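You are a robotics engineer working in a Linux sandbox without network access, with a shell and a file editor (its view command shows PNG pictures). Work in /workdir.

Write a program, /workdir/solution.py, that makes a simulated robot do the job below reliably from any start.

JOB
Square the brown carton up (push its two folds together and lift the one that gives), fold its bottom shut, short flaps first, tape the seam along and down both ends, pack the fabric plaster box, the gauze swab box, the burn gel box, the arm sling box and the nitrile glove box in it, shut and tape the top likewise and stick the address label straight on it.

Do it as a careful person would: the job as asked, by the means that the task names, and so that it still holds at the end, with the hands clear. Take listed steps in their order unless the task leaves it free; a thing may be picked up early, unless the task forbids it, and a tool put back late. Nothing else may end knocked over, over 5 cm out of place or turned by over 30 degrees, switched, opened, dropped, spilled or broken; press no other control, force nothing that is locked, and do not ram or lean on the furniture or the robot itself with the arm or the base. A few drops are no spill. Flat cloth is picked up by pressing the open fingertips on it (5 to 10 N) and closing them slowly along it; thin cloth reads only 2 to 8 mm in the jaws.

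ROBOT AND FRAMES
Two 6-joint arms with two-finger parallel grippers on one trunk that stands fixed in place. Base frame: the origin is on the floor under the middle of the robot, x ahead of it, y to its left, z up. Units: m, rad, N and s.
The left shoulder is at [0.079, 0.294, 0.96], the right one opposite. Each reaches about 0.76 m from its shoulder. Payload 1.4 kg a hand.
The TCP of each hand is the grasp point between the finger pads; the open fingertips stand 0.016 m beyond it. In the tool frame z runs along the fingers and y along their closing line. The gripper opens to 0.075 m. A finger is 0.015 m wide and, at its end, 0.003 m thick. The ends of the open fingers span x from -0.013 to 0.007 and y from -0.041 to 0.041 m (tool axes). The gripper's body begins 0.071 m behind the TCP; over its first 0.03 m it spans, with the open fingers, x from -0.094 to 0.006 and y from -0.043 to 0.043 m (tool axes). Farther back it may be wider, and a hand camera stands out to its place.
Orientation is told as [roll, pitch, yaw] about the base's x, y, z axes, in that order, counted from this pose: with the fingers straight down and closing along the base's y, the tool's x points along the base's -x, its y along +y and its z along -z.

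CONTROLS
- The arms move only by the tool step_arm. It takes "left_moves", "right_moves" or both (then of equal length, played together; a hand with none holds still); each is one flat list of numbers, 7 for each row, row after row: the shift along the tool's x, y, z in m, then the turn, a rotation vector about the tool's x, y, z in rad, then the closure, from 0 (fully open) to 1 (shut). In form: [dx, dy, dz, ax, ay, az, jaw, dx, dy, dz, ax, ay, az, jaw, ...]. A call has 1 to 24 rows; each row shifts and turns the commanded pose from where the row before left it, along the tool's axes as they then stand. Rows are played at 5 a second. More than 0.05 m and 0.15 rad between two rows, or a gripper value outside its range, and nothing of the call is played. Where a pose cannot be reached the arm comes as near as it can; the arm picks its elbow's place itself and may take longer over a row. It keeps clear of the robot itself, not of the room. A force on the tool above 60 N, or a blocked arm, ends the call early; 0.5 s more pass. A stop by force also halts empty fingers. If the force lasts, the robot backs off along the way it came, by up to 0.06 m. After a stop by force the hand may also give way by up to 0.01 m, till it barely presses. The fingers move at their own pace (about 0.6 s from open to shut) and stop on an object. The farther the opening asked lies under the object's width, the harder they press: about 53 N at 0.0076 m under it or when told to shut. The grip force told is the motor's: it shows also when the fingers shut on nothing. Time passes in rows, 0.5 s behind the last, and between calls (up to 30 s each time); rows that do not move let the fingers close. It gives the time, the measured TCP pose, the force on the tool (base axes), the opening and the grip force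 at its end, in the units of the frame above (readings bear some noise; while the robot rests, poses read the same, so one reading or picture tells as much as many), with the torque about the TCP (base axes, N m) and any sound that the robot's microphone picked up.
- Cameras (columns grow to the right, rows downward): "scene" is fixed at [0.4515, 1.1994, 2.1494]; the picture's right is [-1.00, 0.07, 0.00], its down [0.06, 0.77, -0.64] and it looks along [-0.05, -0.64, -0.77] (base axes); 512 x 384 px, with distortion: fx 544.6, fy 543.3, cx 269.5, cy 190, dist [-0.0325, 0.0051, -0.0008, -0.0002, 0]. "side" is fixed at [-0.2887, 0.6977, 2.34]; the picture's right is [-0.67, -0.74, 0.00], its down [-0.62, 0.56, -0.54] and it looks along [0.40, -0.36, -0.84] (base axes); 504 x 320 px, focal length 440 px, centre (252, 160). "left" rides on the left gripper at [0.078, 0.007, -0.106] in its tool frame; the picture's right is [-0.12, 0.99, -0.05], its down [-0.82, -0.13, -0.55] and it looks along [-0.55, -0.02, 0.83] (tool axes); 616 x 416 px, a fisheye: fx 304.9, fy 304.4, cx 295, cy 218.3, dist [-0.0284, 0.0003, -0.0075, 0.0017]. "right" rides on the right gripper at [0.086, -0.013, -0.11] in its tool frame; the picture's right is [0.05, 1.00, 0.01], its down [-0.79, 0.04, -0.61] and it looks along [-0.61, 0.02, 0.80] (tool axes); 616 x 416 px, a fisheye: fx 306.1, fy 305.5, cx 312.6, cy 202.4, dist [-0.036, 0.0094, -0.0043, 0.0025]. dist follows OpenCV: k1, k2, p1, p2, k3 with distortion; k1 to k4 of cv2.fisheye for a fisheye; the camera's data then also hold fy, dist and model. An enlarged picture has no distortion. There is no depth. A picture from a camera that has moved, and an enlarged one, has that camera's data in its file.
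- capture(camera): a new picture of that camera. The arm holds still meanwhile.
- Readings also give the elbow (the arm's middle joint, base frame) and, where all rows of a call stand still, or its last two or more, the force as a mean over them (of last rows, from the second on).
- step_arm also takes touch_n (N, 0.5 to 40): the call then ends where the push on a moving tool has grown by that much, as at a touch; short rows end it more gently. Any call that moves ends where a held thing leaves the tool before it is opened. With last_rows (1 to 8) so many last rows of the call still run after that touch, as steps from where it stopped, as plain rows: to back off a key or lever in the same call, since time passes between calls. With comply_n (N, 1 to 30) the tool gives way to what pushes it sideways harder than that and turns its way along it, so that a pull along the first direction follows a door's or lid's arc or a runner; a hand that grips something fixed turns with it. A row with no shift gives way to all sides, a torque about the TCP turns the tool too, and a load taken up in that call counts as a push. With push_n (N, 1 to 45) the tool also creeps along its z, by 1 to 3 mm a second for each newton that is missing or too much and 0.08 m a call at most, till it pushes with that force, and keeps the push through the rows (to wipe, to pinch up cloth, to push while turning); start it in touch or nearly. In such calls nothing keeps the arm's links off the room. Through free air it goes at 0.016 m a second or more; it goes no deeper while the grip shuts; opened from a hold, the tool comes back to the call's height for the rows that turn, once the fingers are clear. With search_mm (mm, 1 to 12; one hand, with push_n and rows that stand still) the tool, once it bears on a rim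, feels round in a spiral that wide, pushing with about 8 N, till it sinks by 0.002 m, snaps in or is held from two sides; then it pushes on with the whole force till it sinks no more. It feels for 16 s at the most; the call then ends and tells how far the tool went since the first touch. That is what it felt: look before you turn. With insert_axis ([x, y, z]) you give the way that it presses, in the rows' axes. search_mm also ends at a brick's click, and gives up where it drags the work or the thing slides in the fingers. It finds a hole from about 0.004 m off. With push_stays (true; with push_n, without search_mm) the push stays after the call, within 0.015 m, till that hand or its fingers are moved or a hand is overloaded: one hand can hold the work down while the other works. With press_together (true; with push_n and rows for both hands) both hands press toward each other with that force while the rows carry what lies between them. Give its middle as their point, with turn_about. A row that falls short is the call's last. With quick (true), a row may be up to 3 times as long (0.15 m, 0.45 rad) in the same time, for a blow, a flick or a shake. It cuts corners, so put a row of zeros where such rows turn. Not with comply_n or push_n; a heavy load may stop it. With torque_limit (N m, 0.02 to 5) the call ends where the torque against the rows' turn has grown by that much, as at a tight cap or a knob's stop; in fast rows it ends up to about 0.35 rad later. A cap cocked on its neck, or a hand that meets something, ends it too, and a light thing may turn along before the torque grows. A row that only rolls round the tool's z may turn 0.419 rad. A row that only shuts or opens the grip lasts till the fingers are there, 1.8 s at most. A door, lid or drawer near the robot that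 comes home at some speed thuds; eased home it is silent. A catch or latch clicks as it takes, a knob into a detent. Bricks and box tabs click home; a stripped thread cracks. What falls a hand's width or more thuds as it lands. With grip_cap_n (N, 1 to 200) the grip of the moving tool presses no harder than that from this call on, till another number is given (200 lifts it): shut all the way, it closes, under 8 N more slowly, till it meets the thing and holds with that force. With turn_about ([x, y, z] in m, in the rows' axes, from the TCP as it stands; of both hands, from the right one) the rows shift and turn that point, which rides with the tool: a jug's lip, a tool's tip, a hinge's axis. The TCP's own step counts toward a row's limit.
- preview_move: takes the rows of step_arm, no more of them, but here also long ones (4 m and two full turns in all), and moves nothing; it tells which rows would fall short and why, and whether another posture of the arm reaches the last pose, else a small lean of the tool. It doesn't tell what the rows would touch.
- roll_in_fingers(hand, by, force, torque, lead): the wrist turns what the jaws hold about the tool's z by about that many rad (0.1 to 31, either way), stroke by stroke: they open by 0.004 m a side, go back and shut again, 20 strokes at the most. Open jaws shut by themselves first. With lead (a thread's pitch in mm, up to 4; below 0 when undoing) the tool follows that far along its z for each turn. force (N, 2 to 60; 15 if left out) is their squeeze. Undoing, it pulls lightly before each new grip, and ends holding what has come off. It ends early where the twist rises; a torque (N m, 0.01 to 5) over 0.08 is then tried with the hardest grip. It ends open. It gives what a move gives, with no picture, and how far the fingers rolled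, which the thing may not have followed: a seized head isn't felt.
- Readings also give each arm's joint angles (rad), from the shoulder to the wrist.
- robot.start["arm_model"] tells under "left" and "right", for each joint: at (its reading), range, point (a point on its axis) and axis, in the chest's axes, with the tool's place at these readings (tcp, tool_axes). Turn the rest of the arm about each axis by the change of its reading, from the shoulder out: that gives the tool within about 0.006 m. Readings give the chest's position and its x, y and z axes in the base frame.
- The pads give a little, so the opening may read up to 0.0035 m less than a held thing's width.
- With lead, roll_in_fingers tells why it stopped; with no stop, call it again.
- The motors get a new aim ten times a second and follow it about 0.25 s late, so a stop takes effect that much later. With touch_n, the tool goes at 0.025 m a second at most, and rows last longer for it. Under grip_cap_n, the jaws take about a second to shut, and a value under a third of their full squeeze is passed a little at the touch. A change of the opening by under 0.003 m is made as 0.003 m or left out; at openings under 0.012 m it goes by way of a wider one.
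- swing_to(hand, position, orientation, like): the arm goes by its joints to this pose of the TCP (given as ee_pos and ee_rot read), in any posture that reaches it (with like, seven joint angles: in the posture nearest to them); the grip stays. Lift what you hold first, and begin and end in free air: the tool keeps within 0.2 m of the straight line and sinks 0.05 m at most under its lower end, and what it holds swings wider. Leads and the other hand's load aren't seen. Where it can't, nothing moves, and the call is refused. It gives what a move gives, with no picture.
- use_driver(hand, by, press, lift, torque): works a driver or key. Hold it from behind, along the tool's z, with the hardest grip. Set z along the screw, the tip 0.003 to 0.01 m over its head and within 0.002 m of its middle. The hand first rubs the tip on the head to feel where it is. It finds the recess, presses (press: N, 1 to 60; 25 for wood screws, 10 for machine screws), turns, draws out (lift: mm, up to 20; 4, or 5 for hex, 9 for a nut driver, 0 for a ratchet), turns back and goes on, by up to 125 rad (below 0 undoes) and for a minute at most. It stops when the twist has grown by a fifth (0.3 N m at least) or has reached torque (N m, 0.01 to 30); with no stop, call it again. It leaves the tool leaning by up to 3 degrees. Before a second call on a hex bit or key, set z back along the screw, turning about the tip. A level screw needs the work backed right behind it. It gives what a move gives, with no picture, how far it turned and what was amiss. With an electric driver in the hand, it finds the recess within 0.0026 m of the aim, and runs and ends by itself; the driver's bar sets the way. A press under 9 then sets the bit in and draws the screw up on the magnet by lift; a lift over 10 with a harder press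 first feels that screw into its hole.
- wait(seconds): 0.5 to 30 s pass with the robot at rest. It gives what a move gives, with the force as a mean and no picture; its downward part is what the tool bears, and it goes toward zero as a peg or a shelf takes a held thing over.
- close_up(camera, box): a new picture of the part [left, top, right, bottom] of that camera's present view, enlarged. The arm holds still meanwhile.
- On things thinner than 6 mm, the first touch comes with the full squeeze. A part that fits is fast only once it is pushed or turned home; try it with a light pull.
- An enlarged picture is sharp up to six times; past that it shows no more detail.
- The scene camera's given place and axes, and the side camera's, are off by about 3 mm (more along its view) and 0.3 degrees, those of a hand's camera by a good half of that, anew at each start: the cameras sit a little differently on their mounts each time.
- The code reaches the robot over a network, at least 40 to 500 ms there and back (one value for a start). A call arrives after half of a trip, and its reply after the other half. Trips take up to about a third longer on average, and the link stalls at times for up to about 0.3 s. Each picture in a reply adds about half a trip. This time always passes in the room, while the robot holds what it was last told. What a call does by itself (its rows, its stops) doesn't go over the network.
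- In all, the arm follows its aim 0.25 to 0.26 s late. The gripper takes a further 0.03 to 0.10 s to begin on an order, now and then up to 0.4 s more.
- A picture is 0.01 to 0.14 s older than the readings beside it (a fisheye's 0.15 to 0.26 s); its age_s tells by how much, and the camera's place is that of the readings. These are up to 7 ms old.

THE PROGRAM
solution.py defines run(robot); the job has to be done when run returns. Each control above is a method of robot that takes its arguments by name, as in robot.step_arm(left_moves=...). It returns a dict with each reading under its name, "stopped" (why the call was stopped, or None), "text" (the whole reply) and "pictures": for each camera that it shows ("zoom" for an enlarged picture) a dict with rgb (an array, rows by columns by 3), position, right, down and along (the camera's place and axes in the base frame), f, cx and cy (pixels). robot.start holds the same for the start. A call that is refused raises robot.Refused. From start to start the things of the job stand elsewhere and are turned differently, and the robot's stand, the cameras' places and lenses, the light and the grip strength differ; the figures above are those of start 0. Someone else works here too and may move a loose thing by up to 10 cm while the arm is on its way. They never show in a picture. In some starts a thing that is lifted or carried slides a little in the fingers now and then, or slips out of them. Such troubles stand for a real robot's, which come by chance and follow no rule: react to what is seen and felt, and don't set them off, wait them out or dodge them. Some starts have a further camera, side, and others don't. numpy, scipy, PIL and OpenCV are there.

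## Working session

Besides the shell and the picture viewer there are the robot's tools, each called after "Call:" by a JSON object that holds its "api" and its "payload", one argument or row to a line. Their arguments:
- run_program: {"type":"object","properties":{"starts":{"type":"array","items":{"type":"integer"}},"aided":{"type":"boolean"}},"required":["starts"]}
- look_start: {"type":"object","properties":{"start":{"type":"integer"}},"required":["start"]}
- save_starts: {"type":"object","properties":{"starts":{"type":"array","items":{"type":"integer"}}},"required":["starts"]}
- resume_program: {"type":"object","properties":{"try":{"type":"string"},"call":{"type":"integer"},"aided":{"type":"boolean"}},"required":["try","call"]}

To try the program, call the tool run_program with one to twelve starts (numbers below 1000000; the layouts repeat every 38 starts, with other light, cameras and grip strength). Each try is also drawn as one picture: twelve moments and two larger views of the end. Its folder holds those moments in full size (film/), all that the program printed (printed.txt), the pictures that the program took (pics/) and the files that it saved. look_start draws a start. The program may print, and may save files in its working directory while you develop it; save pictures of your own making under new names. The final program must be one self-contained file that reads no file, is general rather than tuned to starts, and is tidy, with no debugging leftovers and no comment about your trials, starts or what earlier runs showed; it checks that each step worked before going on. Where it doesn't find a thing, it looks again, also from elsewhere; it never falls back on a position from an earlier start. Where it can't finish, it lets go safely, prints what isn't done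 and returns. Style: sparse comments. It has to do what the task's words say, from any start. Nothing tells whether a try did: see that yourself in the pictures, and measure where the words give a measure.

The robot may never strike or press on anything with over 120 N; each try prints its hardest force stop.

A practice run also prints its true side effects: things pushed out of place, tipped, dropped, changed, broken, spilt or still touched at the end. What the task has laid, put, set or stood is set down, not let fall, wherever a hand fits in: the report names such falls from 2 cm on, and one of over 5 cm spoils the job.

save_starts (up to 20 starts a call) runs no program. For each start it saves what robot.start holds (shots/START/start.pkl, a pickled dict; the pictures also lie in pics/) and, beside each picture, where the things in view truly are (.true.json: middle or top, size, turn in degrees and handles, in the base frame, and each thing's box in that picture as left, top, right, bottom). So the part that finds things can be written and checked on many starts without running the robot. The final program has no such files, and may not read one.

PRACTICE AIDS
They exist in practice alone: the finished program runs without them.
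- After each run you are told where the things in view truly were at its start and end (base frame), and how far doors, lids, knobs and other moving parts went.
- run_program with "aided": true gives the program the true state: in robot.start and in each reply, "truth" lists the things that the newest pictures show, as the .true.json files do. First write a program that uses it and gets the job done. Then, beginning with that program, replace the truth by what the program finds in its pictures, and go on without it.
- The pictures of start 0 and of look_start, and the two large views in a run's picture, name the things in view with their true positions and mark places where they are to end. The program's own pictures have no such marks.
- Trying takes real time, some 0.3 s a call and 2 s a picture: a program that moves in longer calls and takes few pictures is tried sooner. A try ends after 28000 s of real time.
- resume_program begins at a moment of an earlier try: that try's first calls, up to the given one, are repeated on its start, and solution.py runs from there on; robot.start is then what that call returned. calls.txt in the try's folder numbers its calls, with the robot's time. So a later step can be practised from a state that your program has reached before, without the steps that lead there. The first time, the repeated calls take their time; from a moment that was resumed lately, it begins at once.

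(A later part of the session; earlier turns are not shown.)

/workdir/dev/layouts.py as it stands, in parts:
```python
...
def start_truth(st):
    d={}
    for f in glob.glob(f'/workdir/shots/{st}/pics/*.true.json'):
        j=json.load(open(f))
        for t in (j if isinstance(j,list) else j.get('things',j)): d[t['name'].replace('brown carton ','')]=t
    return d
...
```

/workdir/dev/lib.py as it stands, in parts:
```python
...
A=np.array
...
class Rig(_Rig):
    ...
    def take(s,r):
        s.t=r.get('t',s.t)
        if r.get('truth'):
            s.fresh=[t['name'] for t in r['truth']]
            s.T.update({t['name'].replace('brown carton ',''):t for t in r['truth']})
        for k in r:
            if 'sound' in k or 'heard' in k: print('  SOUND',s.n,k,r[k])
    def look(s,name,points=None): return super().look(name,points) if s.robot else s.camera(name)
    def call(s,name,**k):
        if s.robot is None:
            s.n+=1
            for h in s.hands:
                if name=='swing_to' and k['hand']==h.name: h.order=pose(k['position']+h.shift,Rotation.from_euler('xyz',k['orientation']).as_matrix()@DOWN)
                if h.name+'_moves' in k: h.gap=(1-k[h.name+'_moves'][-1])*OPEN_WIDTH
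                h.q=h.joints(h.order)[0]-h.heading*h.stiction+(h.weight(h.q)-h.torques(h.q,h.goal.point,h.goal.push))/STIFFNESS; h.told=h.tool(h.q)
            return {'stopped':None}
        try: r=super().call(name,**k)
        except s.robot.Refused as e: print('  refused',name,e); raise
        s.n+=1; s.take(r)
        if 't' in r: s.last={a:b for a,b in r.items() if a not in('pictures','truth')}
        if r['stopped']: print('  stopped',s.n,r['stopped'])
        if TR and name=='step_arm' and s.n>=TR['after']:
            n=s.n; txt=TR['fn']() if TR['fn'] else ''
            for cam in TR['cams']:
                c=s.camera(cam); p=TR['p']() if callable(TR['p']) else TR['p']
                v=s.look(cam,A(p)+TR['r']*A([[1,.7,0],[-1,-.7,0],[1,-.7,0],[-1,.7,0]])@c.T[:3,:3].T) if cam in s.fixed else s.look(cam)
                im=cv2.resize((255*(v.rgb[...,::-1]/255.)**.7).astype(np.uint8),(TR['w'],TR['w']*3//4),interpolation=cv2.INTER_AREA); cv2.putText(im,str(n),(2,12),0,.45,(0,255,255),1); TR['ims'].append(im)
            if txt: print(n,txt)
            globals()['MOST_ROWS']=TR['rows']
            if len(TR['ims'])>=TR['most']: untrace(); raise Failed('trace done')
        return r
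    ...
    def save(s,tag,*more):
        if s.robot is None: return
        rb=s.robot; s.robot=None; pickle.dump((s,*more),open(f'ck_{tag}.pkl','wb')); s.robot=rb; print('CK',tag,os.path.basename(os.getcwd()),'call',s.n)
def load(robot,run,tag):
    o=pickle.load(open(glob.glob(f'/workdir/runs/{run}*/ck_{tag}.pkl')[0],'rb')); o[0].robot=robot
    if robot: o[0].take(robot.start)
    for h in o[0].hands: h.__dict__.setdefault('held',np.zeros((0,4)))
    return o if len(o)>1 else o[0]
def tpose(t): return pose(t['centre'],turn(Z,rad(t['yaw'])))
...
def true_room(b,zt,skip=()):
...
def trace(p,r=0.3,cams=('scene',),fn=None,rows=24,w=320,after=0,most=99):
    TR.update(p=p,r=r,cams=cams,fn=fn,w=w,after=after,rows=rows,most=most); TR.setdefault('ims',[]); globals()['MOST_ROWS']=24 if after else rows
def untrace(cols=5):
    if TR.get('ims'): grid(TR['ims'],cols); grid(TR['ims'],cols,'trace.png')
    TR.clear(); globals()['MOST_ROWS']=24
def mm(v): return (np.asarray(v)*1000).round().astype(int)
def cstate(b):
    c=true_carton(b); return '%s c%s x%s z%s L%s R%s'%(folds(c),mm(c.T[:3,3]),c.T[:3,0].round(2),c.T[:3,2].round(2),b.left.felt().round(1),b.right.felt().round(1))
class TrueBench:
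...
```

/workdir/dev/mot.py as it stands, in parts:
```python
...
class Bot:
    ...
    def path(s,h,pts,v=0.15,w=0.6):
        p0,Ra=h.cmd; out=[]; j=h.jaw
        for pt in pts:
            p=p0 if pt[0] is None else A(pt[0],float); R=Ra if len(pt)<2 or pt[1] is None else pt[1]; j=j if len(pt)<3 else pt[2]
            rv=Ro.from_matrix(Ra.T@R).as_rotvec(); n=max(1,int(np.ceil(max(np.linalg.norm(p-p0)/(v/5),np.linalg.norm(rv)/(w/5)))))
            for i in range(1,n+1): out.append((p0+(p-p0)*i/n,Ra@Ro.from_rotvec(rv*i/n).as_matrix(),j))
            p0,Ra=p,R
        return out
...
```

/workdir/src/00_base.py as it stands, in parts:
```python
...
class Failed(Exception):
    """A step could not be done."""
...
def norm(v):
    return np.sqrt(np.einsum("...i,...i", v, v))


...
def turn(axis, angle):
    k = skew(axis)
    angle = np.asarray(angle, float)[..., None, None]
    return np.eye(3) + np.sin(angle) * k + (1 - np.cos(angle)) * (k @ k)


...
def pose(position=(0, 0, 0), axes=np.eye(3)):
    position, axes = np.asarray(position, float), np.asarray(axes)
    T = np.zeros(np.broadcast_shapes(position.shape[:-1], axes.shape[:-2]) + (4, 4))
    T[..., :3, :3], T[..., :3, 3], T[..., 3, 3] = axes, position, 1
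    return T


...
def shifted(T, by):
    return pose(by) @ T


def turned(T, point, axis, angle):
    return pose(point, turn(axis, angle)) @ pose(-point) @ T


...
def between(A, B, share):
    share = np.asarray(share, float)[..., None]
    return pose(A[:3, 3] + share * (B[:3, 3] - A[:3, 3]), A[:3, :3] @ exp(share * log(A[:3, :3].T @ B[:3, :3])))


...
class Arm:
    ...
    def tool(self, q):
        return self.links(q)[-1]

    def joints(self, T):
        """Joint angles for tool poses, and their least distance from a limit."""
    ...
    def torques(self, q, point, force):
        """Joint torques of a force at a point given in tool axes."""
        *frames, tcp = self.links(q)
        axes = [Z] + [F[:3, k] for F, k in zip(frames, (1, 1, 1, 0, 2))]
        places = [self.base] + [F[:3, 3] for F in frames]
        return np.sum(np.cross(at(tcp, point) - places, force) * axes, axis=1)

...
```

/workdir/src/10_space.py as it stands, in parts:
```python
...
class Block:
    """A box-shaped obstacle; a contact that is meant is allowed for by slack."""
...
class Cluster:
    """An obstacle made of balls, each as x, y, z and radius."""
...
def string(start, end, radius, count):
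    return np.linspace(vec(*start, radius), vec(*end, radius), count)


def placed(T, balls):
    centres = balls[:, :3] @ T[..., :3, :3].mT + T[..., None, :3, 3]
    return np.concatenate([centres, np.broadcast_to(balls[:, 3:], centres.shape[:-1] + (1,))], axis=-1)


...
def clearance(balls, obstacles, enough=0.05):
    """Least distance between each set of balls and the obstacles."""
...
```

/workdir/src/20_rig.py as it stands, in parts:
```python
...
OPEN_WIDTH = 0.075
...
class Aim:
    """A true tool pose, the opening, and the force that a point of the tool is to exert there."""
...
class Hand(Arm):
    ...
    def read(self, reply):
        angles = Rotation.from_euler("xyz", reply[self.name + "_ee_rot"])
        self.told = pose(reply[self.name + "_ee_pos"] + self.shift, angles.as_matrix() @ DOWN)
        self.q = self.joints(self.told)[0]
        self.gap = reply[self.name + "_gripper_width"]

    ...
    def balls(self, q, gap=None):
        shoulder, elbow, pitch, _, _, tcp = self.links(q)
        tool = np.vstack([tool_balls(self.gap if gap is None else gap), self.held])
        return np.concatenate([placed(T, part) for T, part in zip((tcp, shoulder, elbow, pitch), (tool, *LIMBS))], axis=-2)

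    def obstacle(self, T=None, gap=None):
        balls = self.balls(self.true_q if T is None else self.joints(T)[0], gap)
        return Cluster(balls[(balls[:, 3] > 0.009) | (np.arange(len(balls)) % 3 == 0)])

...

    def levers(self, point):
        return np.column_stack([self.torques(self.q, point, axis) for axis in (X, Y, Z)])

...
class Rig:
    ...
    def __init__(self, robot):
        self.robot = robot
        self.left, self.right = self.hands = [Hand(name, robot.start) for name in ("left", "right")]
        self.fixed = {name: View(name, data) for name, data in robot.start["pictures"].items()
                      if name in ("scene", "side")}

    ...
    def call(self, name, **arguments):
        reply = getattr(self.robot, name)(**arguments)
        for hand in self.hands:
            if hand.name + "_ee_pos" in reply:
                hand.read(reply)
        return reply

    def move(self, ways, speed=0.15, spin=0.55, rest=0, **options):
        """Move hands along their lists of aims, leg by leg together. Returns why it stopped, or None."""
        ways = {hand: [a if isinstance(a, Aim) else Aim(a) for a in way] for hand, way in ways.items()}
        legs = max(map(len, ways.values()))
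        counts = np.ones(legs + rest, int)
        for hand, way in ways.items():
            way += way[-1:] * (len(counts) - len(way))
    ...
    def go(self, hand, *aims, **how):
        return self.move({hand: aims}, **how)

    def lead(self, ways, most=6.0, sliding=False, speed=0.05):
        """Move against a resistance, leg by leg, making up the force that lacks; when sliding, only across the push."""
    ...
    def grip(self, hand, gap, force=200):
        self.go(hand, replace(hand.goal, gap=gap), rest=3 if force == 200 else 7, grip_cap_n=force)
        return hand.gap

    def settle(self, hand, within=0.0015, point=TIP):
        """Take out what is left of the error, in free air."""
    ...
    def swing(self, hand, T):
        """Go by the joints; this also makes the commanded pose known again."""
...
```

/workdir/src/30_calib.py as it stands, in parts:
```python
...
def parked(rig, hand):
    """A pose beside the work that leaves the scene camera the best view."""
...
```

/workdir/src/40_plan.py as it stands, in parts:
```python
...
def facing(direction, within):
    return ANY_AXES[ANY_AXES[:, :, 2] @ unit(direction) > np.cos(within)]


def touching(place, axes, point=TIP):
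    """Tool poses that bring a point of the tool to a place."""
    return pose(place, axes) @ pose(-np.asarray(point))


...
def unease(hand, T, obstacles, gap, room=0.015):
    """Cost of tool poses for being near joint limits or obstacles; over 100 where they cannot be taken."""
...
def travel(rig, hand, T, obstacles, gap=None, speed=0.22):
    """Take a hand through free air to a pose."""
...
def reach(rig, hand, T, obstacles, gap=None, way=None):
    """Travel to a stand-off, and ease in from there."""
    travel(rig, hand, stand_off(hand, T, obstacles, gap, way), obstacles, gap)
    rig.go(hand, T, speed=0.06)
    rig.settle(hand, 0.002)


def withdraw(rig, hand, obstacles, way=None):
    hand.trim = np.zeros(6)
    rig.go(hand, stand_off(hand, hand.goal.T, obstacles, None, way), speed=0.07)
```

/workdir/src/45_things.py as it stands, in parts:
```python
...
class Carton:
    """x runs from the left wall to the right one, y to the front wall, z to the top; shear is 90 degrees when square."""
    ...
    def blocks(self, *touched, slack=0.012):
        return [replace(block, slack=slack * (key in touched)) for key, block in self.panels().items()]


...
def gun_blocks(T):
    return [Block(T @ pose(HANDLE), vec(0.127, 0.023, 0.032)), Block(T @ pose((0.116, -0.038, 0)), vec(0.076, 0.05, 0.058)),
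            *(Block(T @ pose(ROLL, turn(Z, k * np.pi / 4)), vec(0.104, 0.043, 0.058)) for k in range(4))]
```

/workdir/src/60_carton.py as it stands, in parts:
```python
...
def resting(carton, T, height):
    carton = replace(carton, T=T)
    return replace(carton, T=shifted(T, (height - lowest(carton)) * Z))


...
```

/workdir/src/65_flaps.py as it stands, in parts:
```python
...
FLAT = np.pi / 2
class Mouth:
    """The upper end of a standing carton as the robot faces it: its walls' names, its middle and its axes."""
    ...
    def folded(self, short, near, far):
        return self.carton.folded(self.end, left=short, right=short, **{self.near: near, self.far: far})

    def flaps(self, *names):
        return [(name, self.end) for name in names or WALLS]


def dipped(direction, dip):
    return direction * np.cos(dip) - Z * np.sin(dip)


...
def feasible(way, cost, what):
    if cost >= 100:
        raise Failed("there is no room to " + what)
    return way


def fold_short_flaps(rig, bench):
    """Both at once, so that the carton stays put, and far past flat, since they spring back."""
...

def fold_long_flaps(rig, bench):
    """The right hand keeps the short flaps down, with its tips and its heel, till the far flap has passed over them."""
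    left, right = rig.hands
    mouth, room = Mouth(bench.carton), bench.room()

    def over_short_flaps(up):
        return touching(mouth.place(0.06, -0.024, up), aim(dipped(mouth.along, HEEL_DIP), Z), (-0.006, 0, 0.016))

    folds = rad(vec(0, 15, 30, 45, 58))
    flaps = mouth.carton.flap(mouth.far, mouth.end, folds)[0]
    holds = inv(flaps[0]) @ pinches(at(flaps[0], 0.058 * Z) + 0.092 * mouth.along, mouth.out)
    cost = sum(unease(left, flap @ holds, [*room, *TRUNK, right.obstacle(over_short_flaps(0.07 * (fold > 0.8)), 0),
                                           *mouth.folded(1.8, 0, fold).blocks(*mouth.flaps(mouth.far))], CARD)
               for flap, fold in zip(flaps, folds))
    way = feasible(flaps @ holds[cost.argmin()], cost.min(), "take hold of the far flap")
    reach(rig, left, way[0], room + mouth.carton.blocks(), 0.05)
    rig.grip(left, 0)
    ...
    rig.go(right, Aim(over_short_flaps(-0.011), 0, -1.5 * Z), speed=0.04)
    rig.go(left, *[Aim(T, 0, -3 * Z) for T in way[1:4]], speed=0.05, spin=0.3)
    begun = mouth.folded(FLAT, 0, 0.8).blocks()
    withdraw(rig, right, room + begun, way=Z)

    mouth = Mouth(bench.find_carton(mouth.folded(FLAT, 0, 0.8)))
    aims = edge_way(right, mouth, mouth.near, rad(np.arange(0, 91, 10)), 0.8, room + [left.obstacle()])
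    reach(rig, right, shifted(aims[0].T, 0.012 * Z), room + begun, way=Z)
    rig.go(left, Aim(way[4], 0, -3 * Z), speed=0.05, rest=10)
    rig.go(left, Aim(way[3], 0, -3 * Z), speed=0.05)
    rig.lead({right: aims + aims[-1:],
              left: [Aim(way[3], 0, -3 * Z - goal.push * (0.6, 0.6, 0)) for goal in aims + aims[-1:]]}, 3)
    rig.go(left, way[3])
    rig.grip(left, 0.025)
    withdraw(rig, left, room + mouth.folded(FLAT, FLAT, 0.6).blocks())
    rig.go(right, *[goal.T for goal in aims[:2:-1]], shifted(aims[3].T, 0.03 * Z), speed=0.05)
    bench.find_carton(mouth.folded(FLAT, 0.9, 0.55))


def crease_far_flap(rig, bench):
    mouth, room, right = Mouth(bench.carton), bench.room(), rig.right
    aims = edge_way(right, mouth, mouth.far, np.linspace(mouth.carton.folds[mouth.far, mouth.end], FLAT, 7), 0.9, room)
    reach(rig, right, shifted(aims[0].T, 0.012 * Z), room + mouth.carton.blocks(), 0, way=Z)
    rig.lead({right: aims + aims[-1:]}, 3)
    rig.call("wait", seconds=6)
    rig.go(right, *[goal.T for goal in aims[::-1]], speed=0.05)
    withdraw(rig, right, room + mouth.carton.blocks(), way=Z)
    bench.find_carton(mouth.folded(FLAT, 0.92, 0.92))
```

Call:
{"api": "resume_program", "payload": {
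  "try": "059_start30",
  "call": 332,
  "aided": true
}}

```text
start 30: the program ran to its end; ended at 416 s after 52 calls; force stops 0; side effects: rc gun is still touched; picture: runs/064_start30/film.png
truly, at the start (base frame, m): brown carton middle [0.361, -0.005, 0.746], turned -88.0 degrees; fabric plaster box middle [0.604, -0.515, 0.756], turned -148.0 degrees; brown carton inside top [0.317, -0.007, 0.823], turned -88.0 degrees; gauze swab box middle [0.336, 0.217, 0.762], turned -99.0 degrees; burn gel box middle [0.359, 0.325, 0.758], turned -162.0 degrees; arm sling box middle [0.453, 0.254, 0.758], turned -43.0 degrees; nitrile glove box middle [0.254, -0.473, 0.759], turned 69.0 degrees; address label middle [0.66, 0.171, 0.819], turned -98.0 degrees; red tape gun middle [0.393, -0.344, 0.773], turned -47.0 degrees; brown carton right bottom flap middle [0.282, -0.192, 0.748], turned to -0.0 degrees (shut 90.0, open 0.0); brown carton right wall middle [0.367, -0.19, 0.748], turned to 2.0 degrees (shut 90.0, open 0.0); brown carton back bottom flap middle [0.277, -0.157, 0.754], turned to 0.0 degrees (shut 90.0, open 0.0); brown carton back wall middle [0.366, -0.155, 0.754], turned to 178.0 degrees (shut 90.0, open 0.0); brown carton back top flap middle [0.455, -0.152, 0.754], turned to 0.0 degrees (shut 90.0, open 0.0)
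truly, at the end (base frame, m): brown carton middle [0.462, -0.064, 0.87], turned 111.0 degrees; fabric plaster box middle [0.604, -0.515, 0.756], turned -148.0 degrees; brown carton inside top [0.39, -0.092, 0.915], turned 111.0 degrees; gauze swab box middle [0.334, 0.222, 0.762], turned -98.0 degrees; burn gel box middle [0.359, 0.325, 0.758], turned -162.0 degrees; arm sling box middle [0.453, 0.254, 0.758], turned -43.0 degrees; nitrile glove box middle [0.254, -0.473, 0.759], turned 69.0 degrees; address label middle [0.66, 0.171, 0.819], turned -98.0 degrees; red tape gun middle [0.31, 0.12, 1.036], turned -69.0 degrees; brown carton right bottom flap middle [0.363, -0.023, 0.917], turned to 89.8 degrees (shut 90.0, open 0.0); brown carton right wall middle [0.349, 0.013, 0.87], turned to 89.1 degrees (shut 90.0, open 0.0); brown carton front bottom flap middle [0.426, -0.078, 0.921], turned to 89.6 degrees (shut 90.0, open 0.0); brown carton back bottom flap middle [0.354, -0.104, 0.921], turned to 90.1 degrees (shut 90.0, open 0.0); brown carton right top flap middle [0.349, 0.013, 0.785], turned to -0.0 degrees (shut 90.0, open 0.0); brown carton back wall middle [0.318, -0.118, 0.87], turned to 90.9 degrees (shut 90.0, open 0.0); brown carton left bottom flap middle [0.417, -0.16, 0.917], turned to 89.8 degrees (shut 90.0, open 0.0)
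truly, parts that move: brown carton right bottom flap turns from 90 (shut) to 0 (open) degrees: -0 at the start, -0 to 89.9 on the way, 89.8 at the end; brown carton right wall turns from 90 (shut) to 0 (open) degrees: 2 at the start, 2 to 89.1 on the way, 89.1 at the end; brown carton back bottom flap turns from 90 (shut) to 0 (open) degrees: 0 at the start, 0 to 90.2 on the way, 90.1 at the end; brown carton back wall turns from 90 (shut) to 0 (open) degrees: 178 at the start, 90.9 to 178 on the way, 90.9 at the end; brown carton back top flap turns from 90 (shut) to 0 (open) degrees: 0 at the start, 0 to 0 on the way, 0 at the end; brown carton left bottom flap turns from 90 (shut) to 0 (open) degrees: 89.9 at the start, 89.8 to 89.9 on the way, 89.8 at the end; brown carton front bottom flap turns from 90 (shut) to 0 (open) degrees: 90 at the start, 89.6 to 90 on the way, 89.6 at the end; brown carton front top flap turns from 90 (shut) to 0 (open) degrees: -1.1 at the start, -1.1 to -0.7 on the way, -0.7 at the end
  SOUND 334 heard rip, rip, rip
335  [-0.5  2.   2.1] [27.4 -2.5 10.9] [50]
336  [ 0.2  0.7 -0.6] [24.8 -2.5 25.2] [50]
338  [0.1 0.2 0.2] [41.7 -5.6 25.2] [50]
339 21 [0.  0.6 0.2] [41.5 -5.  20.7] [50]
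340 18 [0.1 0.3 0.3] [40.8 -6.4 18.3] [50]
341 15 [0.1 0.2 0.6] [41.7 -5.9 15.1] [50]
342 12 [ 0.1 -0.   0.5] [41.1 -5.7 14.1] [50]
343 9 [ 0.2 -0.2  0.8] [41.8 -5.9 10.7] [50]
344 6 [0.2 0.3 0.8] [44.6 -2.4 10.9] [50]
345 3 [0.2 0.4 1.2] [46.2  0.2 11.1] [50]
346 0 [ 0.2 -0.1  2.2] [46.3  1.  11.3] [50]
347 -3 [ 0.2 -0.   2.5] [46.7  2.8 11.6] [50]
348 -6 [ 0.2 -0.2  3.2] [48.   5.  11.5] [50]
  SOUND 349 heard rip
349 -9 [ 0.1 -0.1  3.9] [48.7  8.2 12. ] [50]
  SOUND 350 heard rip, rip
  SOUND 351 heard rip
351 end [-0.6 -0.6  4.7] [97.4 -7.9 13.5] [50]
sh=89 bb=90 fb=89 lb=89 rb=89 c[383 -70 870] x[-0.33  0.94 -0.  ] z[-0. -0. -1.] L[-0.1 -0.2 -0.1] R[-1.2 -3.6  2.5]
355  [-1.  -1.1 -2.1] [131.   -8.2  19.2] [50]
359 c [-1.  -1.2 -2. ] [133.4  -6.6 -10.9] [50]
sh=89 bb=90 fb=89 lb=89 rb=89 c[383 -70 870] x[-0.33  0.94 -0.  ] z[-0. -0. -1.] L[-0.1 -0.2 -0.1] R[-0.2 -1.3 -1.5]
363 128 [-0.6 -0.8 -1.3] [129.6  -6.8 -17.1] [50]
364 124 [-0.7 -0.9 -1.5] [126.7  -6.3 -15.8] [50]
365 120 [ 0.4 -0.1  0.3] [124.3  -5.4 -16.7] [50]
366 116 [ 0.5 -0.   0.4] [120.4  -5.  -16.6] [50]
367 112 [ 0.3 -0.3  0.1] [117.   -5.  -17.1] [50]
sh=89 bb=90 fb=89 lb=89 rb=89 c[386 -77 870] x[-0.35  0.94 -0.  ] z[ 0. -0. -1.] L[-0.1 -0.2 -0.1] R[0.1 0.2 0.7]
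371  [ 0.3 -0.4  0.1] [112.5  -5.2 -26.3] [50]
372  [ 0.2 -0.2  0.1] [108.   -5.2 -37.4] [50]
373  [ 0.1 -0.1 -0.1] [104.3  -4.8 -51.3] [50]
sh=89 bb=90 fb=89 lb=89 rb=89 c[389 -89 870] x[-0.37  0.93 -0.  ] z[-0. -0. -1.] L[-0.1 -0.2 -0.1] R[0.3 0.2 0.3]
377 cut [0.  0.1 0.4] [104.6  -7.4 -49.6] [50]
sh=89 bb=90 fb=89 lb=89 rb=89 c[390 -92 870] x[-0.37  0.93 -0.  ] z[-0. -0. -1.] L[-0.1 -0.2 -0.1] R[ 0.  -0.1  0.5]
381 off [-0.1  0.4 -0.9] [164.   -6.2 -33. ] [50]
sh=89 bb=90 fb=89 lb=89 rb=89 c[390 -92 870] x[-0.37  0.93 -0.  ] z[-0. -0. -1.] L[-0.1 -0.2 -0.1] R[ 0.7  0.2 -0.5]
```

```bash
cd /workdir
cat > dev/t.py <<'E'
import sys; sys.path.insert(0,'/workdir/dev')
from lib import *
b,w,G,g,g0=load(None,'059_start30','half'); L,R=b.hands
def hold(tilt,u=-.045): return pose((u,-.017,-.004),aim(-Z+np.tan(tilt)*X,X))
GB=np.vstack([string((-.14,-.017,0),(-.04,-.017,0),.017,5),[(*(ROLL+.026*turn(Z,a)@X),.033) for a in np.arange(8)*np.pi/4],string((.1,-.04,0),(.125,-.045,0),.033,2)])
AX=facing(-Z,1.2)[::3]
def score(x,y,yaw,top):
    out=turn(Z,yaw)@X; d=np.cross(Z,out); c=vec(x,y,top); best=0,'.'
    T=np.vstack([touching(c+s*d+.058*out,AX) for s in(.09,.03,-.03)]); ql,ml=L.joints(T); ql=ql[ml>.08]; ml=ml[ml>.08]
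    if not len(ql): return '__'
    LB=L.balls(ql,0); ok=clearance(LB,TRUNK+[Block(pose(c-.056*Z,turn(Z,yaw)),(.157,.227,.1))])>0; LB=LB[ok]; ml=ml[ok]
    if not len(ml): return '__'
    for tilt,nm in zip((-.2,0,.2,.4),'abcd'):
        G=hold(tilt); R.held=placed(inv(G),GB); worst=9; obs=[]
        for s,h,ths in ((-.145,-.05,(-4,-12,-20)),(-.12,.01,(-4,-12,-20)),(0,.012,(0,15,30)),(.06,.012,(30,)),(.12,.01,(52,)),(.126,-.04,(52,)),(.13,-.04,(38,))):
            T=A([pose(c+s*d+h*Z,aim(-out,-Z*np.cos(rad(t))-d*np.sin(rad(t))))@pose(-ROLLER)@G for t in ths])
            q,m=R.joints(T); B=R.balls(q,.022); sc=np.minimum(m,clearance(B,TRUNK)*10)
            worst=min(worst,sc.max())
            if s>=0: obs.append(Cluster(B[sc.argmax()][B[0,:,3]>.009]))
        if worst>max(best[0],.05):
            worst=min(worst,np.minimum(ml,clearance(LB,obs)*10).max()); best=max(best,(worst,nm))
    return '%d%s'%(min(9,best[0]*20),best[1]) if best[0]>.05 else '..'
ys=np.arange(.1,-.21,-.05)
for top in (.92,.845):
  print('top',top,'cols y=',ys.round(2),'yaw 0,15,30,45,60,75')
  for x in np.arange(.54,.33,-.04):
    print('%.2f'%x,' | '.join(' '.join(score(x,y,rad(yaw),top) for y in ys) for yaw in(0,15,30,45,60,75)))
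E
time python3 dev/t.py
```

```text
top 0.92 cols y= [ 0.1   0.05  0.   -0.05 -0.1  -0.15 -0.2 ] yaw 0,15,30,45,60,75
0.54 .. .. .. .. .. .. .. | .. .. .. .. .. .. .. | .. .. .. .. .. .. .. | 1a 1c 2a 5c 6c 6c 6b | 4a 6a 5a 5b 5b 4b 2b | .. .. .. .. .. .. ..
0.50 .. .. .. .. .. .. .. | .. .. .. .. .. .. .. | .. .. .. .. .. .. 1d | 1a 3a 5b 6d 6d 6c 6c | 4a 6b 7b 7b 6b 3b 1b | .. 1a 2a 3a 2b .. ..
0.46 .. .. .. .. .. .. .. | .. .. .. .. .. .. .. | .. .. 2a 1a 2c 2d 4d | .. 4a 5b 6d 6d 6d 6d | 4b 6c 7c 7c 7c 4c 3c | 5a 6b 6b 3b 1b .. ..
0.42 .. .. .. .. .. .. .. | .. .. .. .. .. .. .. | .. .. 1a 3a 5b 5d 6d | .. 2a 5b 6d 7d 7d 6d | 2b 6c 7d 7d 7d 5d 2c | 7b 7b 6c 5c 3c 2c ..
0.38 .. .. .. .. .. .. .. | .. .. .. .. .. .. .. | .. .. .. 3a 5c 6c 6d | .. 1a 5b 6d 7d 7d 7d | .. 5d 7d 7d 7d 7d 7d | 7c 7c 7c 5c 3c 2c ..
0.34 .. .. .. .. .. .. .. | .. .. .. .. 2a 1a 1c | .. .. .. 4a 5c 6b 6b | .. .. 2c 6d 7c 7c 7c | .. 6d 6d 6d 6d 6d 6d | 3d 3d 3d 3d 3d 3d ..
top 0.845 cols y= [ 0.1   0.05  0.   -0.05 -0.1  -0.15 -0.2 ] yaw 0,15,30,45,60,75
0.54 .. .. .. .. .. .. .. | .. .. .. .. .. .. .. | .. 2a 2b 2b 1a .. .. | 5a 5b 6c 6d 6d 6d 6c | 4b 6b 4b 3c 3c 1c .. | .. .. .. .. .. .. ..
0.50 .. .. .. .. .. .. .. | .. .. .. .. .. .. .. | .. 2a 3b 3c 3b 3d 3d | 1a 5b 6c 6d 6d 6d 6d | 5c 6c 7c 7c 5c 2c .. | .. 1b .. .. .. .. ..
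0.46 .. .. .. .. .. .. .. | .. .. .. .. .. .. .. | .. .. 3b 4c 5c 5d 6d | .. 3b 5c 6d 6d 6d 6d | 4b 5d 5d 5d 5d 4d 1d | 3b 3c 3c 1c .. .. ..
0.42 .. .. .. .. .. .. .. | .. .. .. .. 2b 1b .. | .. .. 2b 4b 5c 6c 6c | .. 1b 3c 3c 3c 3c 3c | .. 2c 2c 2c 2c .. .. | 2c 2c 2c 1c 1d .. ..
0.38 .. .. .. .. .. .. .. | .. .. .. 1b 3b 3b 2c | .. .. .. 3b 3b 3b 1b | .. .. .. .. .. .. .. | .. .. .. .. .. .. .. | .. .. .. .. .. .. ..
0.34 .. .. .. .. .. .. .. | .. .. .. .. 2b 3b 3b | .. .. .. .. .. .. .. | .. .. .. .. .. .. .. | .. .. .. .. .. .. .. | .. .. .. .. .. .. ..
real	0m58.490s
user	0m57.333s
sys	0m0.708s
```

```bash
cd /workdir && python3 - <<'E'
import re
s=open('src/65_flaps.py').read()
s=s[:s.index('\n\ndef crease_far_flap')]
s=s.replace('rad(vec(0, 15, 30, 45, 58))','rad(vec(0, 15, 30, 45, 58, 70))')
s=s.replace('rig.go(left, Aim(way[4], 0, -3 * Z), speed=0.05, rest=10)','rig.go(left, *[Aim(T, 0, -5 * Z) for T in way[4:]], speed=0.05, spin=0.3, rest=18)')
s=s.replace('mouth.folded(FLAT, FLAT, 0.6)','mouth.folded(FLAT, FLAT, 0.7)').replace('mouth.folded(FLAT, 0.9, 0.55)','mouth.folded(FLAT, 0.9, 0.7)')
open('src/65_flaps.py','w').write(s)
E
cat > dev/t_map.py <<'E'
import sys; sys.path.insert(0,'/workdir/dev')
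from lib import *
import io,contextlib
class B:
    table=.742
    def room(s,*k): return [Block(pose((0.75,0,s.table-0.05)),(1.0,2,0.1))]
    def find_carton(s,e): s.carton=e; return e
def standing(x,y,yaw,end):
    return resting(Carton(np.eye(4)),pose((x,y,0),aim(end*Z,turn(Z,yaw)@Y)),.742)
def one(x,y,yaw,end):
    r=''
    for f in (fold_short_flaps,fold_long_flaps):
        b,_=load(None,'043_start30','up')
        for h in b.hands: b.swing(h,parked(b,h))
        w=B(); w.carton=standing(x,y,rad(yaw),end)
        if f is fold_long_flaps: w.carton=Mouth(w.carton).folded(1.4,0,0)
        o=io.StringIO()
        try:
            with contextlib.redirect_stdout(o): f(b,w)
            r+='!' if 'limit' in o.getvalue() else '+'
        except Failed as e: e=str(e); r+='s' if 'short' in e else 'p' if 'hold' in e else 'e' if 'long' in e else 'L' if 'left' in e else 'R'
    return r
end=int(sys.argv[1]); ys=(.04,-.03,-.1,-.17)
print('end',end,ys,'yaw 20,32,45,58')
for x in (.54,.48,.42,.36): print(x,' | '.join(' '.join(one(x,y,yaw,end) for y in ys) for yaw in(20,32,45,58)),flush=True)
E
(OMP_NUM_THREADS=1 python3 dev/t_map.py -1 > view/m1.txt 2>&1 & OMP_NUM_THREADS=1 python3 dev/t_map.py 1 > view/m2.txt 2>&1; wait); cat view/m1.txt view/m2.txt
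```

```text
end -1 (0.04, -0.03, -0.1, -0.17) yaw 20,32,45,58
0.54 +! +R +R s! | +! +R s! s! | s! s! sR sR | s! sR sR sR
0.48 ++ ++ ++ s! | +! +R sR sR | sR s! s! s! | s! s! s! s!
0.42 ++ ++ ++ s+ | ++ ++ s+ sR | +R sR sR s! | s! s! s! s!
0.36 +p ++ ++ s+ | +p ++ s+ s+ | sp s+ s! sR | sp sR sR sR
end 1 (0.04, -0.03, -0.1, -0.17) yaw 20,32,45,58
0.54 +! +R +R s! | +! +R s! s! | s! s! sR sR | s! sR sR sR
0.48 ++ ++ ++ s! | +! +R sR sR | sR s! s! s! | s! s! s! s!
0.42 ++ ++ ++ s+ | ++ ++ s+ sR | +R sR sR s! | s! s! s! s!
0.36 +p ++ ++ s+ | +p ++ s+ s+ | sp s+ s! sR | sp sR sR sR
```

```bash
cd /workdir
cat dev/layouts.py; python3 - <<'E'
import sys; sys.path.insert(0,'/workdir/dev')
from layouts import *
for n in range(38):
    T=start_truth(n); c=T['brown carton']; lf=T.get('carton leaflet')
    if lf:
        F=pose(lf['centre'],turn(Z,rad(lf['yaw']+90))); C=at(tpose(c),(0,0,0))+.075*tpose(c)[:3,0]
        print(n,'flat',mm(C[:2]),int(c['yaw']+90),'leaf',mm(lf['centre'][:2]),int(lf['yaw']+90),'flat in leaf',mm(at(inv(F),C)[:2]))
    else: print(n,'no leaflet')
E
```

```text
from lib import *
def start_truth(st):
    d={}
    for f in glob.glob(f'/workdir/shots/{st}/pics/*.true.json'):
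        j=json.load(open(f))
        for t in (j if isinstance(j,list) else j.get('things',j)): d[t['name'].replace('brown carton ','')]=t
    return d
class Fake: pass
def layout(st):
    b=Fake(); b.T=start_truth(st); b.fresh=[t['name'] for t in b.T.values()]
    try: c=true_carton(b,False)
    except Exception as e: c=None
    return b.T,c
if __name__=='__main__':
    ims=[]
    for st in range(38):
        T,c=layout(st); im=np.full((150,270,3),255,np.uint8)
        P=lambda p:(A([(0.65-A(p)[...,1])*200,(0.85-A(p)[...,0])*200]).T).astype(np.int32)
        def box(T4,size,col): cv2.fillPoly(im,[P(at(T4,A([[-.5,-.5,0],[.5,-.5,0],[.5,.5,0],[-.5,.5,0]])*size))],col)
        if c:
            for bl in c.blocks(): cv2.fillPoly(im,[cv2.convexHull(P(bl.corners))],(120,160,200))
        for n,col in zip(BOXN+['label feeder','address label','carton leaflet'],[(0,128,255),(150,150,150),(0,0,255),(160,160,0),(200,0,150),(0,0,0),(200,255,200),(230,230,230)]):
            if n in T: box(tpose(T[n]),A(T[n]['size']),col)
        if 'red tape gun' in T:
            G=tpose(T['red tape gun']); box(G@pose((-.09,-.017,0)),A([.127,.023,0]),(0,0,150)); cv2.circle(im,tuple(P(at(G,(.029,.008,0)))),11,(0,0,150),-1); box(G@pose((.11,-.035,0)),A([.08,.05,0]),(0,0,150))
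        for y in(.3,-.3): cv2.circle(im,tuple(P([.06,y])),96,(0,200,0),1)
        cv2.putText(im,str(st),(2,12),0,.45,(0,0,0),1); im[-1]=0; im[:,-1]=0; ims.append(im)
    grid(ims,5)
0 no leaflet
1 no leaflet
2 no leaflet
3 no leaflet
4 no leaflet
5 no leaflet
6 no leafletTraceback (most recent call last):
  File "<stdin>", line 4, in <module>
KeyError: 'brown carton'
```

```bash
cd /workdir && python3 - <<'E'
s=open('src/20_rig.py').read()
s=s.replace("""        self.robot = robot
""","""        self.robot, self.heard = robot, ""
""")
s=s.replace("""                hand.read(reply)
        return reply
""","""                hand.read(reply)
        self.heard += " " + str(reply.get("heard", ""))
        return reply

    def hears(self, sound):
        \"\"\"Whether the sound came since this was last asked.\"\"\"
        heard, self.heard = self.heard, ""
        return sound in heard
""")
s=s.replace("""    def levers(self, point):""","""    def weigh(self, centre):
        \"\"\"The mass that hangs at a point of the tool.\"\"\"
        per_kilo = self.torques(self.q, centre, -9.81 * Z) / (STICTION * STIFFNESS)
        return per_kilo @ (self.strain / (STICTION * STIFFNESS)) / (per_kilo @ per_kilo)

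    def levers(self, point):""")
open('src/20_rig.py','w').write(s)
s=open('dev/lib.py').read()
s=s.replace("o[0].robot=robot\n","o[0].robot=robot; o[0].heard=''\n")
s=s.replace("            return {'stopped':None}","            s.heard='rip snap'; return {'stopped':None}")
s=s.replace("if 'sound' in k or 'heard' in k: print","if 'heard' in k and r[k]!='rip': print")
open('dev/lib.py','w').write(s)
s=open('src/65_flaps.py').read()
a=s.index("    rig.go(left, way[3])\n")
s=s[:a]+'''    rig.go(left, way[3])
    rig.call("wait", seconds=4)
    rig.go(right, *[goal.T for goal in aims[:3:-1]], shifted(aims[4].T, 0.03 * Z), speed=0.05)
    folded = mouth.folded(FLAT, 0.9, 0.75)
    travel(rig, right, parked(rig, right), room + folded.blocks())
    drag = target @ inv(bench.find_carton(folded).T)
    rig.go(left, *(between(bench.carton.T, target, np.linspace(0.2, 1, 5)) @ inv(bench.carton.T) @ left.T), speed=0.06, spin=0.3)
    rig.settle(left, 0.003)
    rig.grip(left, 0.025)
    folded = replace(folded, T=drag @ bench.carton.T)
    withdraw(rig, left, room + folded.blocks())
    bench.find_carton(folded)
'''
s=s.replace("def fold_long_flaps(rig, bench):","def fold_long_flaps(rig, bench, target):")
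open('src/65_flaps.py','w').write(s)
E
cat > src/70_tape.py <<'E'


# ---------------------------------------------------------------- taping

HALF = (LENGTH + 2 * CARD + 0.001) / 2
TAB = 0.05
FIRST_SLANT, LAST_SLANT, CUT_SLANT = rad(-6), rad(54), rad(30)
GUN_BALLS = np.vstack([string((-0.14, -0.017, 0), (-0.04, -0.017, 0), 0.017, 5), string((0.1, -0.04, 0), (0.125, -0.045, 0), 0.033, 2),
                       [(*(ROLL + 0.026 * turn(Z, k * np.pi / 4) @ X), 0.033) for k in range(8)]])


def gun_hold(tilt, flip=1):
    """The tool's pose on the gun's handle, with the hand's camera to the nose unless flipped."""
    return pose((-0.05, -0.017, -0.004), aim(-Z + np.tan(tilt) * X, flip * X))


def take_gun(rig, bench, hold):
    right = rig.right
    reach(rig, right, bench.gun @ hold, bench.room() + bench.carton.blocks(), 0.06)
    rig.grip(right, 0)
    right.load = (0.48, inv(hold)[:3, 3])
    rig.go(right, shifted(bench.gun @ hold, 0.06 * Z), speed=0.05, rest=2)
    right.load = (right.weigh(right.load[1]), right.load[1])
    right.held = placed(inv(hold), GUN_BALLS)


def lay_gun(rig, bench, hold, T):
    right, room = rig.right, bench.room("red tape gun") + bench.carton.blocks()
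    travel(rig, right, shifted(T @ hold, 0.04 * Z), room, speed=0.15)
    rig.go(right, T @ hold, speed=0.04)
    right.load, right.held = (0.0, np.zeros(3)), np.zeros((0, 4))
    rig.go(right, T @ hold, rest=2)
    rig.grip(right, 0.06)
    bench.gun = T
    withdraw(rig, right, room + gun_blocks(T))


class Strip:
    """A run of the tape gun over a carton's seam: up the right end, along the top and down the left end."""

    def __init__(self, rig, mouth, hold):
        self.rig, self.hand, self.mouth, self.hold = rig, rig.right, mouth, hold
        self.roller = at(inv(hold), ROLLER)
        self.normals = (-mouth.along, Z, mouth.along)
        self.off, self.extra = np.zeros(3), np.zeros(3)

    def aim(self, along, up, slant, push=0.0):
        axes = aim(-self.mouth.out, dipped(-self.mouth.along, FLAT - slant))
        T = pose(self.mouth.place(along, 0, up) + self.off, axes) @ pose(-ROLLER) @ self.hold
        return Aim(T, 0, self.extra + push, self.roller)

    def on(self, face, place, force=0.0, lift=0.0):
        """The roller on one of the three faces, so far along the tape from the middle of the top."""
        lift += ROLLER_RADIUS
        along, up = ((-HALF - lift, place + HALF), (place, lift), (HALF + lift, HALF - place))[face]
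        return self.aim(along, up, np.interp(place, (-0.07, 0.09), (FIRST_SLANT, LAST_SLANT)), -force * self.normals[face])

    def hover(self, *aims):
        self.extra = np.zeros(3)
        self.rig.go(self.hand, *[replace(goal, push=self.extra) for goal in (self.hand.goal, *aims)], speed=0.04, spin=0.3)
        self.rig.settle(self.hand, 0.002, self.roller)

    def press(self, face, place, force):
        """Roll to a place; tells whether tape came off the roll."""
        normal = self.normals[face]
        if self.rig.go(self.hand, self.on(face, place, force), speed=0.03, spin=0.3):
            raise Failed("the tape gun was blocked")
        lacking = self.hand.lacking()
        self.extra = self.extra + 0.5 * (lacking - normal * (lacking @ normal))
        self.extra *= 2.5 / max(norm(self.extra), 2.5)
        self.off = self.off - 0.7 * normal * (self.hand.miss @ normal)
        return self.rig.hears("rip")

    def roll(self, face, start, end, force):
        """Lay tape along a face; where it stops coming off the roll, go back and press harder."""
        place, laid, tries = start, start - 0.005, 0
        while tries < 4:
            if self.press(face, place, force + 1.2 * tries):
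                laid = place
            if place - laid > (0.016 if place == end else 0.028):
                tries += 1
                place = max(laid, start - 0.003 * tries)
            elif place == end:
                return True
            else:
                place = min(end, place + (0.006 if end - place < 0.04 else 0.009))
        return False


def hold_long_flaps(rig, bench):
    """Bring both long flaps down between the left hand's fingertips, and keep them there."""
    mouth, left = Mouth(bench.carton), rig.left
    T = touching(mouth.place(0.04), aim(dipped(-mouth.along, 1.05), mouth.along))
    reach(rig, left, shifted(T, 0.066 * Z), bench.room("red tape gun") + mouth.carton.blocks(), OPEN_WIDTH, way=Z)
    aims = []
    for fold in rad([42, 50, 58, 66, 74, 82, 90, 90]):
        gap = min(OPEN_WIDTH, WIDTH + CARD - 0.106 * np.sin(fold))
        aims.append(Aim(shifted(T, (WIDTH + CARD - gap) / 2 / np.tan(fold) * Z), gap, -np.interp(fold, (0.7, FLAT), (1, 16)) * Z))
    rig.lead({left: aims}, 4, True)


def brace(rig, bench, strip):
    """Press the carton on the table with the left hand, out of the way of the gun."""
    mouth, left = strip.mouth, rig.left
    gun = [rig.right.obstacle(goal.T) for goal in (rig.right.goal, strip.on(2, HALF - 0.016, lift=0.005), strip.on(2, HALF + TAB),
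                                                   strip.aim(HALF + 0.016, -TAB, CUT_SLANT))]
    room = bench.room("red tape gun")
    spots = np.array(list(product((0, 0.03, 0.06), (0.02, 0.04, 0.06))))
    axes = facing(-Z, 1.2)
    T = np.vstack([touching(mouth.place(*spot, 0.002), axes) for spot in spots])
    cost = unease(left, T, room + TRUNK + gun + mouth.carton.blocks(*mouth.flaps()), 0, 0.025) + np.repeat(12 * norm(spots), len(axes)) + T[:, 2, 2]
    T = feasible(T[cost.argmin()], cost.min(), "hold the carton")
    reach(rig, left, shifted(T, 0.008 * Z), room + mouth.carton.blocks(), 0, way=Z)
    rig.lead({left: [Aim(T, 0, -force * Z) for force in (6, 12, 18)]}, 4, True)
E
cat >> dev/lib.py <<'E'
def standing(x,y,yaw,end,zt,flip=1): return resting(Carton(np.eye(4)),pose((x,y,0),aim(end*Z,turn(Z,rad(yaw))@Y*flip)),zt)
def _room(s,*skip): return true_room(s.rig,s.table,(*skip,'red tape gun'))+([] if 'red tape gun' in skip else gun_blocks(s.gun if hasattr(s,'gun') else tpose(s.rig.T['red tape gun'])))
TrueBench.room=_room
E
cat > solution.py <<'E'
import sys; sys.path.insert(0,'/workdir/dev')
from lib import *
def run(robot):
    b,w=load(robot,'043_start30','up'); L,R=b.hands
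    w.gun=g0=tpose(b.T['red tape gun']); w.find_carton(w.carton)
    fold_short_flaps(b,w); print(cstate(b))
    tg=standing(.40,-.07,38,BOTTOM,w.table).T; tg[2,3]=w.carton.T[2,3]
    trace(lambda:w.carton.T[:3,3]+.05*Z,.22,fn=lambda:cstate(b),after=b.n+22)
    fold_long_flaps(b,w,tg); untrace(); print(cstate(b))
    travel(b,L,parked(b,L),w.room()+w.carton.blocks())
    g=shifted(turned(g0,at(g0,HANDLE),Z,-.3),vec(.02,0,0))
    take_gun(b,w,gun_hold(.25,-1)); print(R.load); lay_gun(b,w,gun_hold(.25,-1),g)
    G=gun_hold(.2); take_gun(b,w,G); print(R.load)
    w.find_carton(w.carton); b.save('gun',w,G,g0)
E
dev/dry | grep -v "^[0-9]"
```

```text
sh=86 lb=77 rb=77 c[411 -61 870] x[-0.34  0.94 -0.  ] z[ 0.  0. -1.] L[ 0. -0. -0.] R[-0. -0.  0.]
sh=86 bb=51 fb=42 lb=90 rb=90 c[400 -70 870] x[-0.62  0.79  0.  ] z[-0. -0. -1.] L[ 0. -0. -0.] R[-0.  0.  0.]
(np.float64(0.46631086021412343), array([-0.049,  0.017,  0.008]))
(np.float64(0.47177234320827083), array([ 0.05 , -0.017,  0.006]))
```

Call:
{"api": "resume_program", "payload": {
  "try": "043_start30",
  "call": 150,
  "aided": true
}}

```text
start 30: the program ran to its end; ended at 316 s after 149 calls; force stops 0; side effects: rc gun is still touched; picture: runs/065_start30/film.png
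truly, at the start (base frame, m): brown carton middle [0.361, -0.005, 0.746], turned -88.0 degrees; fabric plaster box middle [0.604, -0.515, 0.756], turned -148.0 degrees; brown carton inside top [0.317, -0.007, 0.823], turned -88.0 degrees; gauze swab box middle [0.336, 0.217, 0.762], turned -99.0 degrees; burn gel box middle [0.359, 0.325, 0.758], turned -162.0 degrees; arm sling box middle [0.453, 0.254, 0.758], turned -43.0 degrees; nitrile glove box middle [0.254, -0.473, 0.759], turned 69.0 degrees; address label middle [0.66, 0.171, 0.819], turned -98.0 degrees; red tape gun middle [0.393, -0.344, 0.773], turned -47.0 degrees; brown carton right bottom flap middle [0.282, -0.192, 0.748], turned to -0.0 degrees (shut 90.0, open 0.0); brown carton right wall middle [0.367, -0.19, 0.748], turned to 2.0 degrees (shut 90.0, open 0.0); brown carton back bottom flap middle [0.277, -0.157, 0.754], turned to 0.0 degrees (shut 90.0, open 0.0); brown carton back wall middle [0.366, -0.155, 0.754], turned to 178.0 degrees (shut 90.0, open 0.0); brown carton back top flap middle [0.455, -0.152, 0.754], turned to 0.0 degrees (shut 90.0, open 0.0)
truly, at the end (base frame, m): brown carton middle [0.462, -0.022, 0.87], turned 128.0 degrees; fabric plaster box middle [0.604, -0.515, 0.756], turned -148.0 degrees; brown carton inside top [0.402, -0.07, 0.915], turned 128.0 degrees; gauze swab box middle [0.334, 0.222, 0.762], turned -98.0 degrees; burn gel box middle [0.359, 0.325, 0.758], turned -162.0 degrees; arm sling box middle [0.453, 0.254, 0.758], turned -43.0 degrees; nitrile glove box middle [0.254, -0.473, 0.759], turned 69.0 degrees; address label middle [0.66, 0.171, 0.819], turned -98.0 degrees; red tape gun middle [0.393, -0.375, 0.834], turned -62.0 degrees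; brown carton left wall middle [0.469, -0.156, 0.87], turned to 88.3 degrees (shut 90.0, open 0.0); brown carton left top flap middle [0.469, -0.156, 0.785], turned to 0.0 degrees (shut 90.0, open 0.0); brown carton back wall middle [0.339, -0.114, 0.87], turned to 91.7 degrees (shut 90.0, open 0.0); brown carton back top flap middle [0.339, -0.114, 0.781], turned to 1.0 degrees (shut 90.0, open 0.0); brown carton left bottom flap middle [0.447, -0.125, 0.918], turned to 87.7 degrees (shut 90.0, open 0.0); brown carton back bottom flap middle [0.362, -0.096, 0.945], turned to 51.4 degrees (shut 90.0, open 0.0); brown carton front bottom flap middle [0.443, -0.037, 0.951], turned to 38.8 degrees (shut 90.0, open 0.0)
truly, parts that move: brown carton right bottom flap turns from 90 (shut) to 0 (open) degrees: -0 at the start, -0 to 139.6 on the way, 88.3 at the end; brown carton right wall turns from 90 (shut) to 0 (open) degrees: 2 at the start, 2 to 88.8 on the way, 88.3 at the end; brown carton back bottom flap turns from 90 (shut) to 0 (open) degrees: 0 at the start, -1.5 to 88.6 on the way, 51.4 at the end; brown carton back wall turns from 90 (shut) to 0 (open) degrees: 178 at the start, 91.2 to 178 on the way, 91.7 at the end; brown carton back top flap turns from 90 (shut) to 0 (open) degrees: 0 at the start, 0 to 1 on the way, 1 at the end; brown carton left bottom flap turns from 90 (shut) to 0 (open) degrees: -0 at the start, -0 to 135 on the way, 87.7 at the end; brown carton front bottom flap turns from 90 (shut) to 0 (open) degrees: 1 at the start, -1.5 to 70.5 on the way, 38.8 at the end; brown carton left wall turns from 90 (shut) to 0 (open) degrees: 86.4 at the start, 85.6 to 88.8 on the way, 88.3 at the end
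.  ] z[ 0. -0. -1.] L[-0.4  0.4  1. ] R[ 0.2  0.  -0.9]
198 sh=87 fb=46 lb=88 rb=84 c[417 -57 870] x[-0.34  0.94 -0.  ] z[-0. -0. -1.] L[-1.5  1.7  3.9] R[-0.5 -0.5  0.1]
202 sh=87 bb=8 fb=45 lb=88 rb=84 c[417 -57 870] x[-0.34  0.94 -0.  ] z[ 0. -0. -1.] L[-0.3  1.5  3.6] R[-2.4 -1.2  4.6]
206 sh=88 bb=18 fb=45 lb=87 rb=85 c[417 -56 870] x[-0.34  0.94  0.  ] z[ 0.  0. -1.] L[-0.7  2.3  4.2] R[-2.6 -1.8  8. ]
210 sh=88 bb=28 fb=45 lb=87 rb=86 c[417 -56 870] x[-0.34  0.94  0.  ] z[ 0.  0. -1.] L[-1.6  2.6  4.5] R[-0.5 -1.5  7.4]
214 sh=88 bb=38 fb=45 lb=87 rb=87 c[417 -56 870] x[-0.35  0.94  0.  ] z[-0.  0. -1.] L[-2.2  2.8  4.9] R[-0.6 -1.8  7.4]
218 sh=88 bb=47 fb=45 lb=87 rb=87 c[417 -56 870] x[-0.35  0.94  0.  ] z[ 0.  0. -1.] L[-1.9  2.1  4.9] R[ 1.4 -1.4  6.2]
222 sh=88 bb=53 fb=45 lb=87 rb=88 c[417 -56 870] x[-0.35  0.94  0.  ] z[-0.  0. -1.] L[-3.6  3.9  5.4] R[ 2.1 -1.4  6.4]
226 sh=88 bb=64 fb=45 lb=87 rb=88 c[416 -57 870] x[-0.34  0.94 -0.  ] z[ 0. -0. -1.] L[-2.9  2.9  5. ] R[ 4.4 -0.6  4.8]
230 sh=88 bb=73 fb=45 lb=88 rb=89 c[415 -57 870] x[-0.34  0.94 -0.  ] z[ 0. -0. -1.] L[-3.9  3.7  5.3] R[ 3.9 -0.4  4.6]
234 sh=88 bb=87 fb=45 lb=89 rb=89 c[411 -59 870] x[-0.32  0.95  0.  ] z[-0. -0. -1.] L[-4.8  3.9  5.7] R[5.9 0.7 2. ]
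238 sh=88 bb=87 fb=45 lb=89 rb=89 c[411 -59 870] x[-0.32  0.95  0.  ] z[-0. -0. -1.] L[-6.6  5.5  6.3] R[6.2 1.3 0.6]
242 sh=88 bb=88 fb=44 lb=89 rb=89 c[410 -60 870] x[-0.32  0.95 -0.  ] z[-0. -0. -1.] L[-4.3  3.7  0.9] R[6.1 1.3 0.4]
247 sh=88 bb=51 fb=44 lb=88 rb=88 c[411 -59 870] x[-0.32  0.95 -0.  ] z[ 0.  0. -1.] L[-2.7  2.   0.3] R[-0.5 -0.1 -0.2]
251 sh=88 bb=51 fb=44 lb=88 rb=88 c[411 -59 870] x[-0.32  0.95  0.  ] z[-0.  0. -1.] L[-2.7  2.   0.3] R[ 0.1 -0.1 -0.5]
255 sh=88 bb=51 fb=44 lb=88 rb=88 c[411 -59 870] x[-0.32  0.95  0.  ] z[-0. -0. -1.] L[-3.   2.4  0.4] R[-0.1 -0.   0.1]
261 sh=88 bb=51 fb=44 lb=88 rb=88 c[401 -70 872] x[-0.62  0.79 -0.01] z[ 0.01 -0.   -1.  ] L[-4.2  3.5  0.9] R[-0.2 -0.1  0.1]
265 sh=88 bb=51 fb=38 lb=87 rb=88 c[402 -70 870] x[-0.62  0.78  0.  ] z[-0. -0. -1.] L[-6.3  4.9  1.9] R[-0.2 -0.1  0.1]
269 sh=88 bb=51 fb=38 lb=87 rb=88 c[402 -70 870] x[-0.62  0.78  0.  ] z[-0. -0. -1.] L[-2.2  1.6  0.1] R[-0.2 -0.1  0.1]
sh=88 bb=51 fb=38 lb=87 rb=88 c[402 -70 870] x[-0.62  0.78  0.  ] z[-0. -0. -1.] L[-2.2  1.6  0.1] R[-0.2 -0.1  0.1]
(np.float64(0.520403475299818), array([-0.049,  0.017,  0.008]))
(np.float64(0.4979078405124885), array([ 0.05 , -0.017,  0.006]))
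CK gun 065_start30 call 299
```

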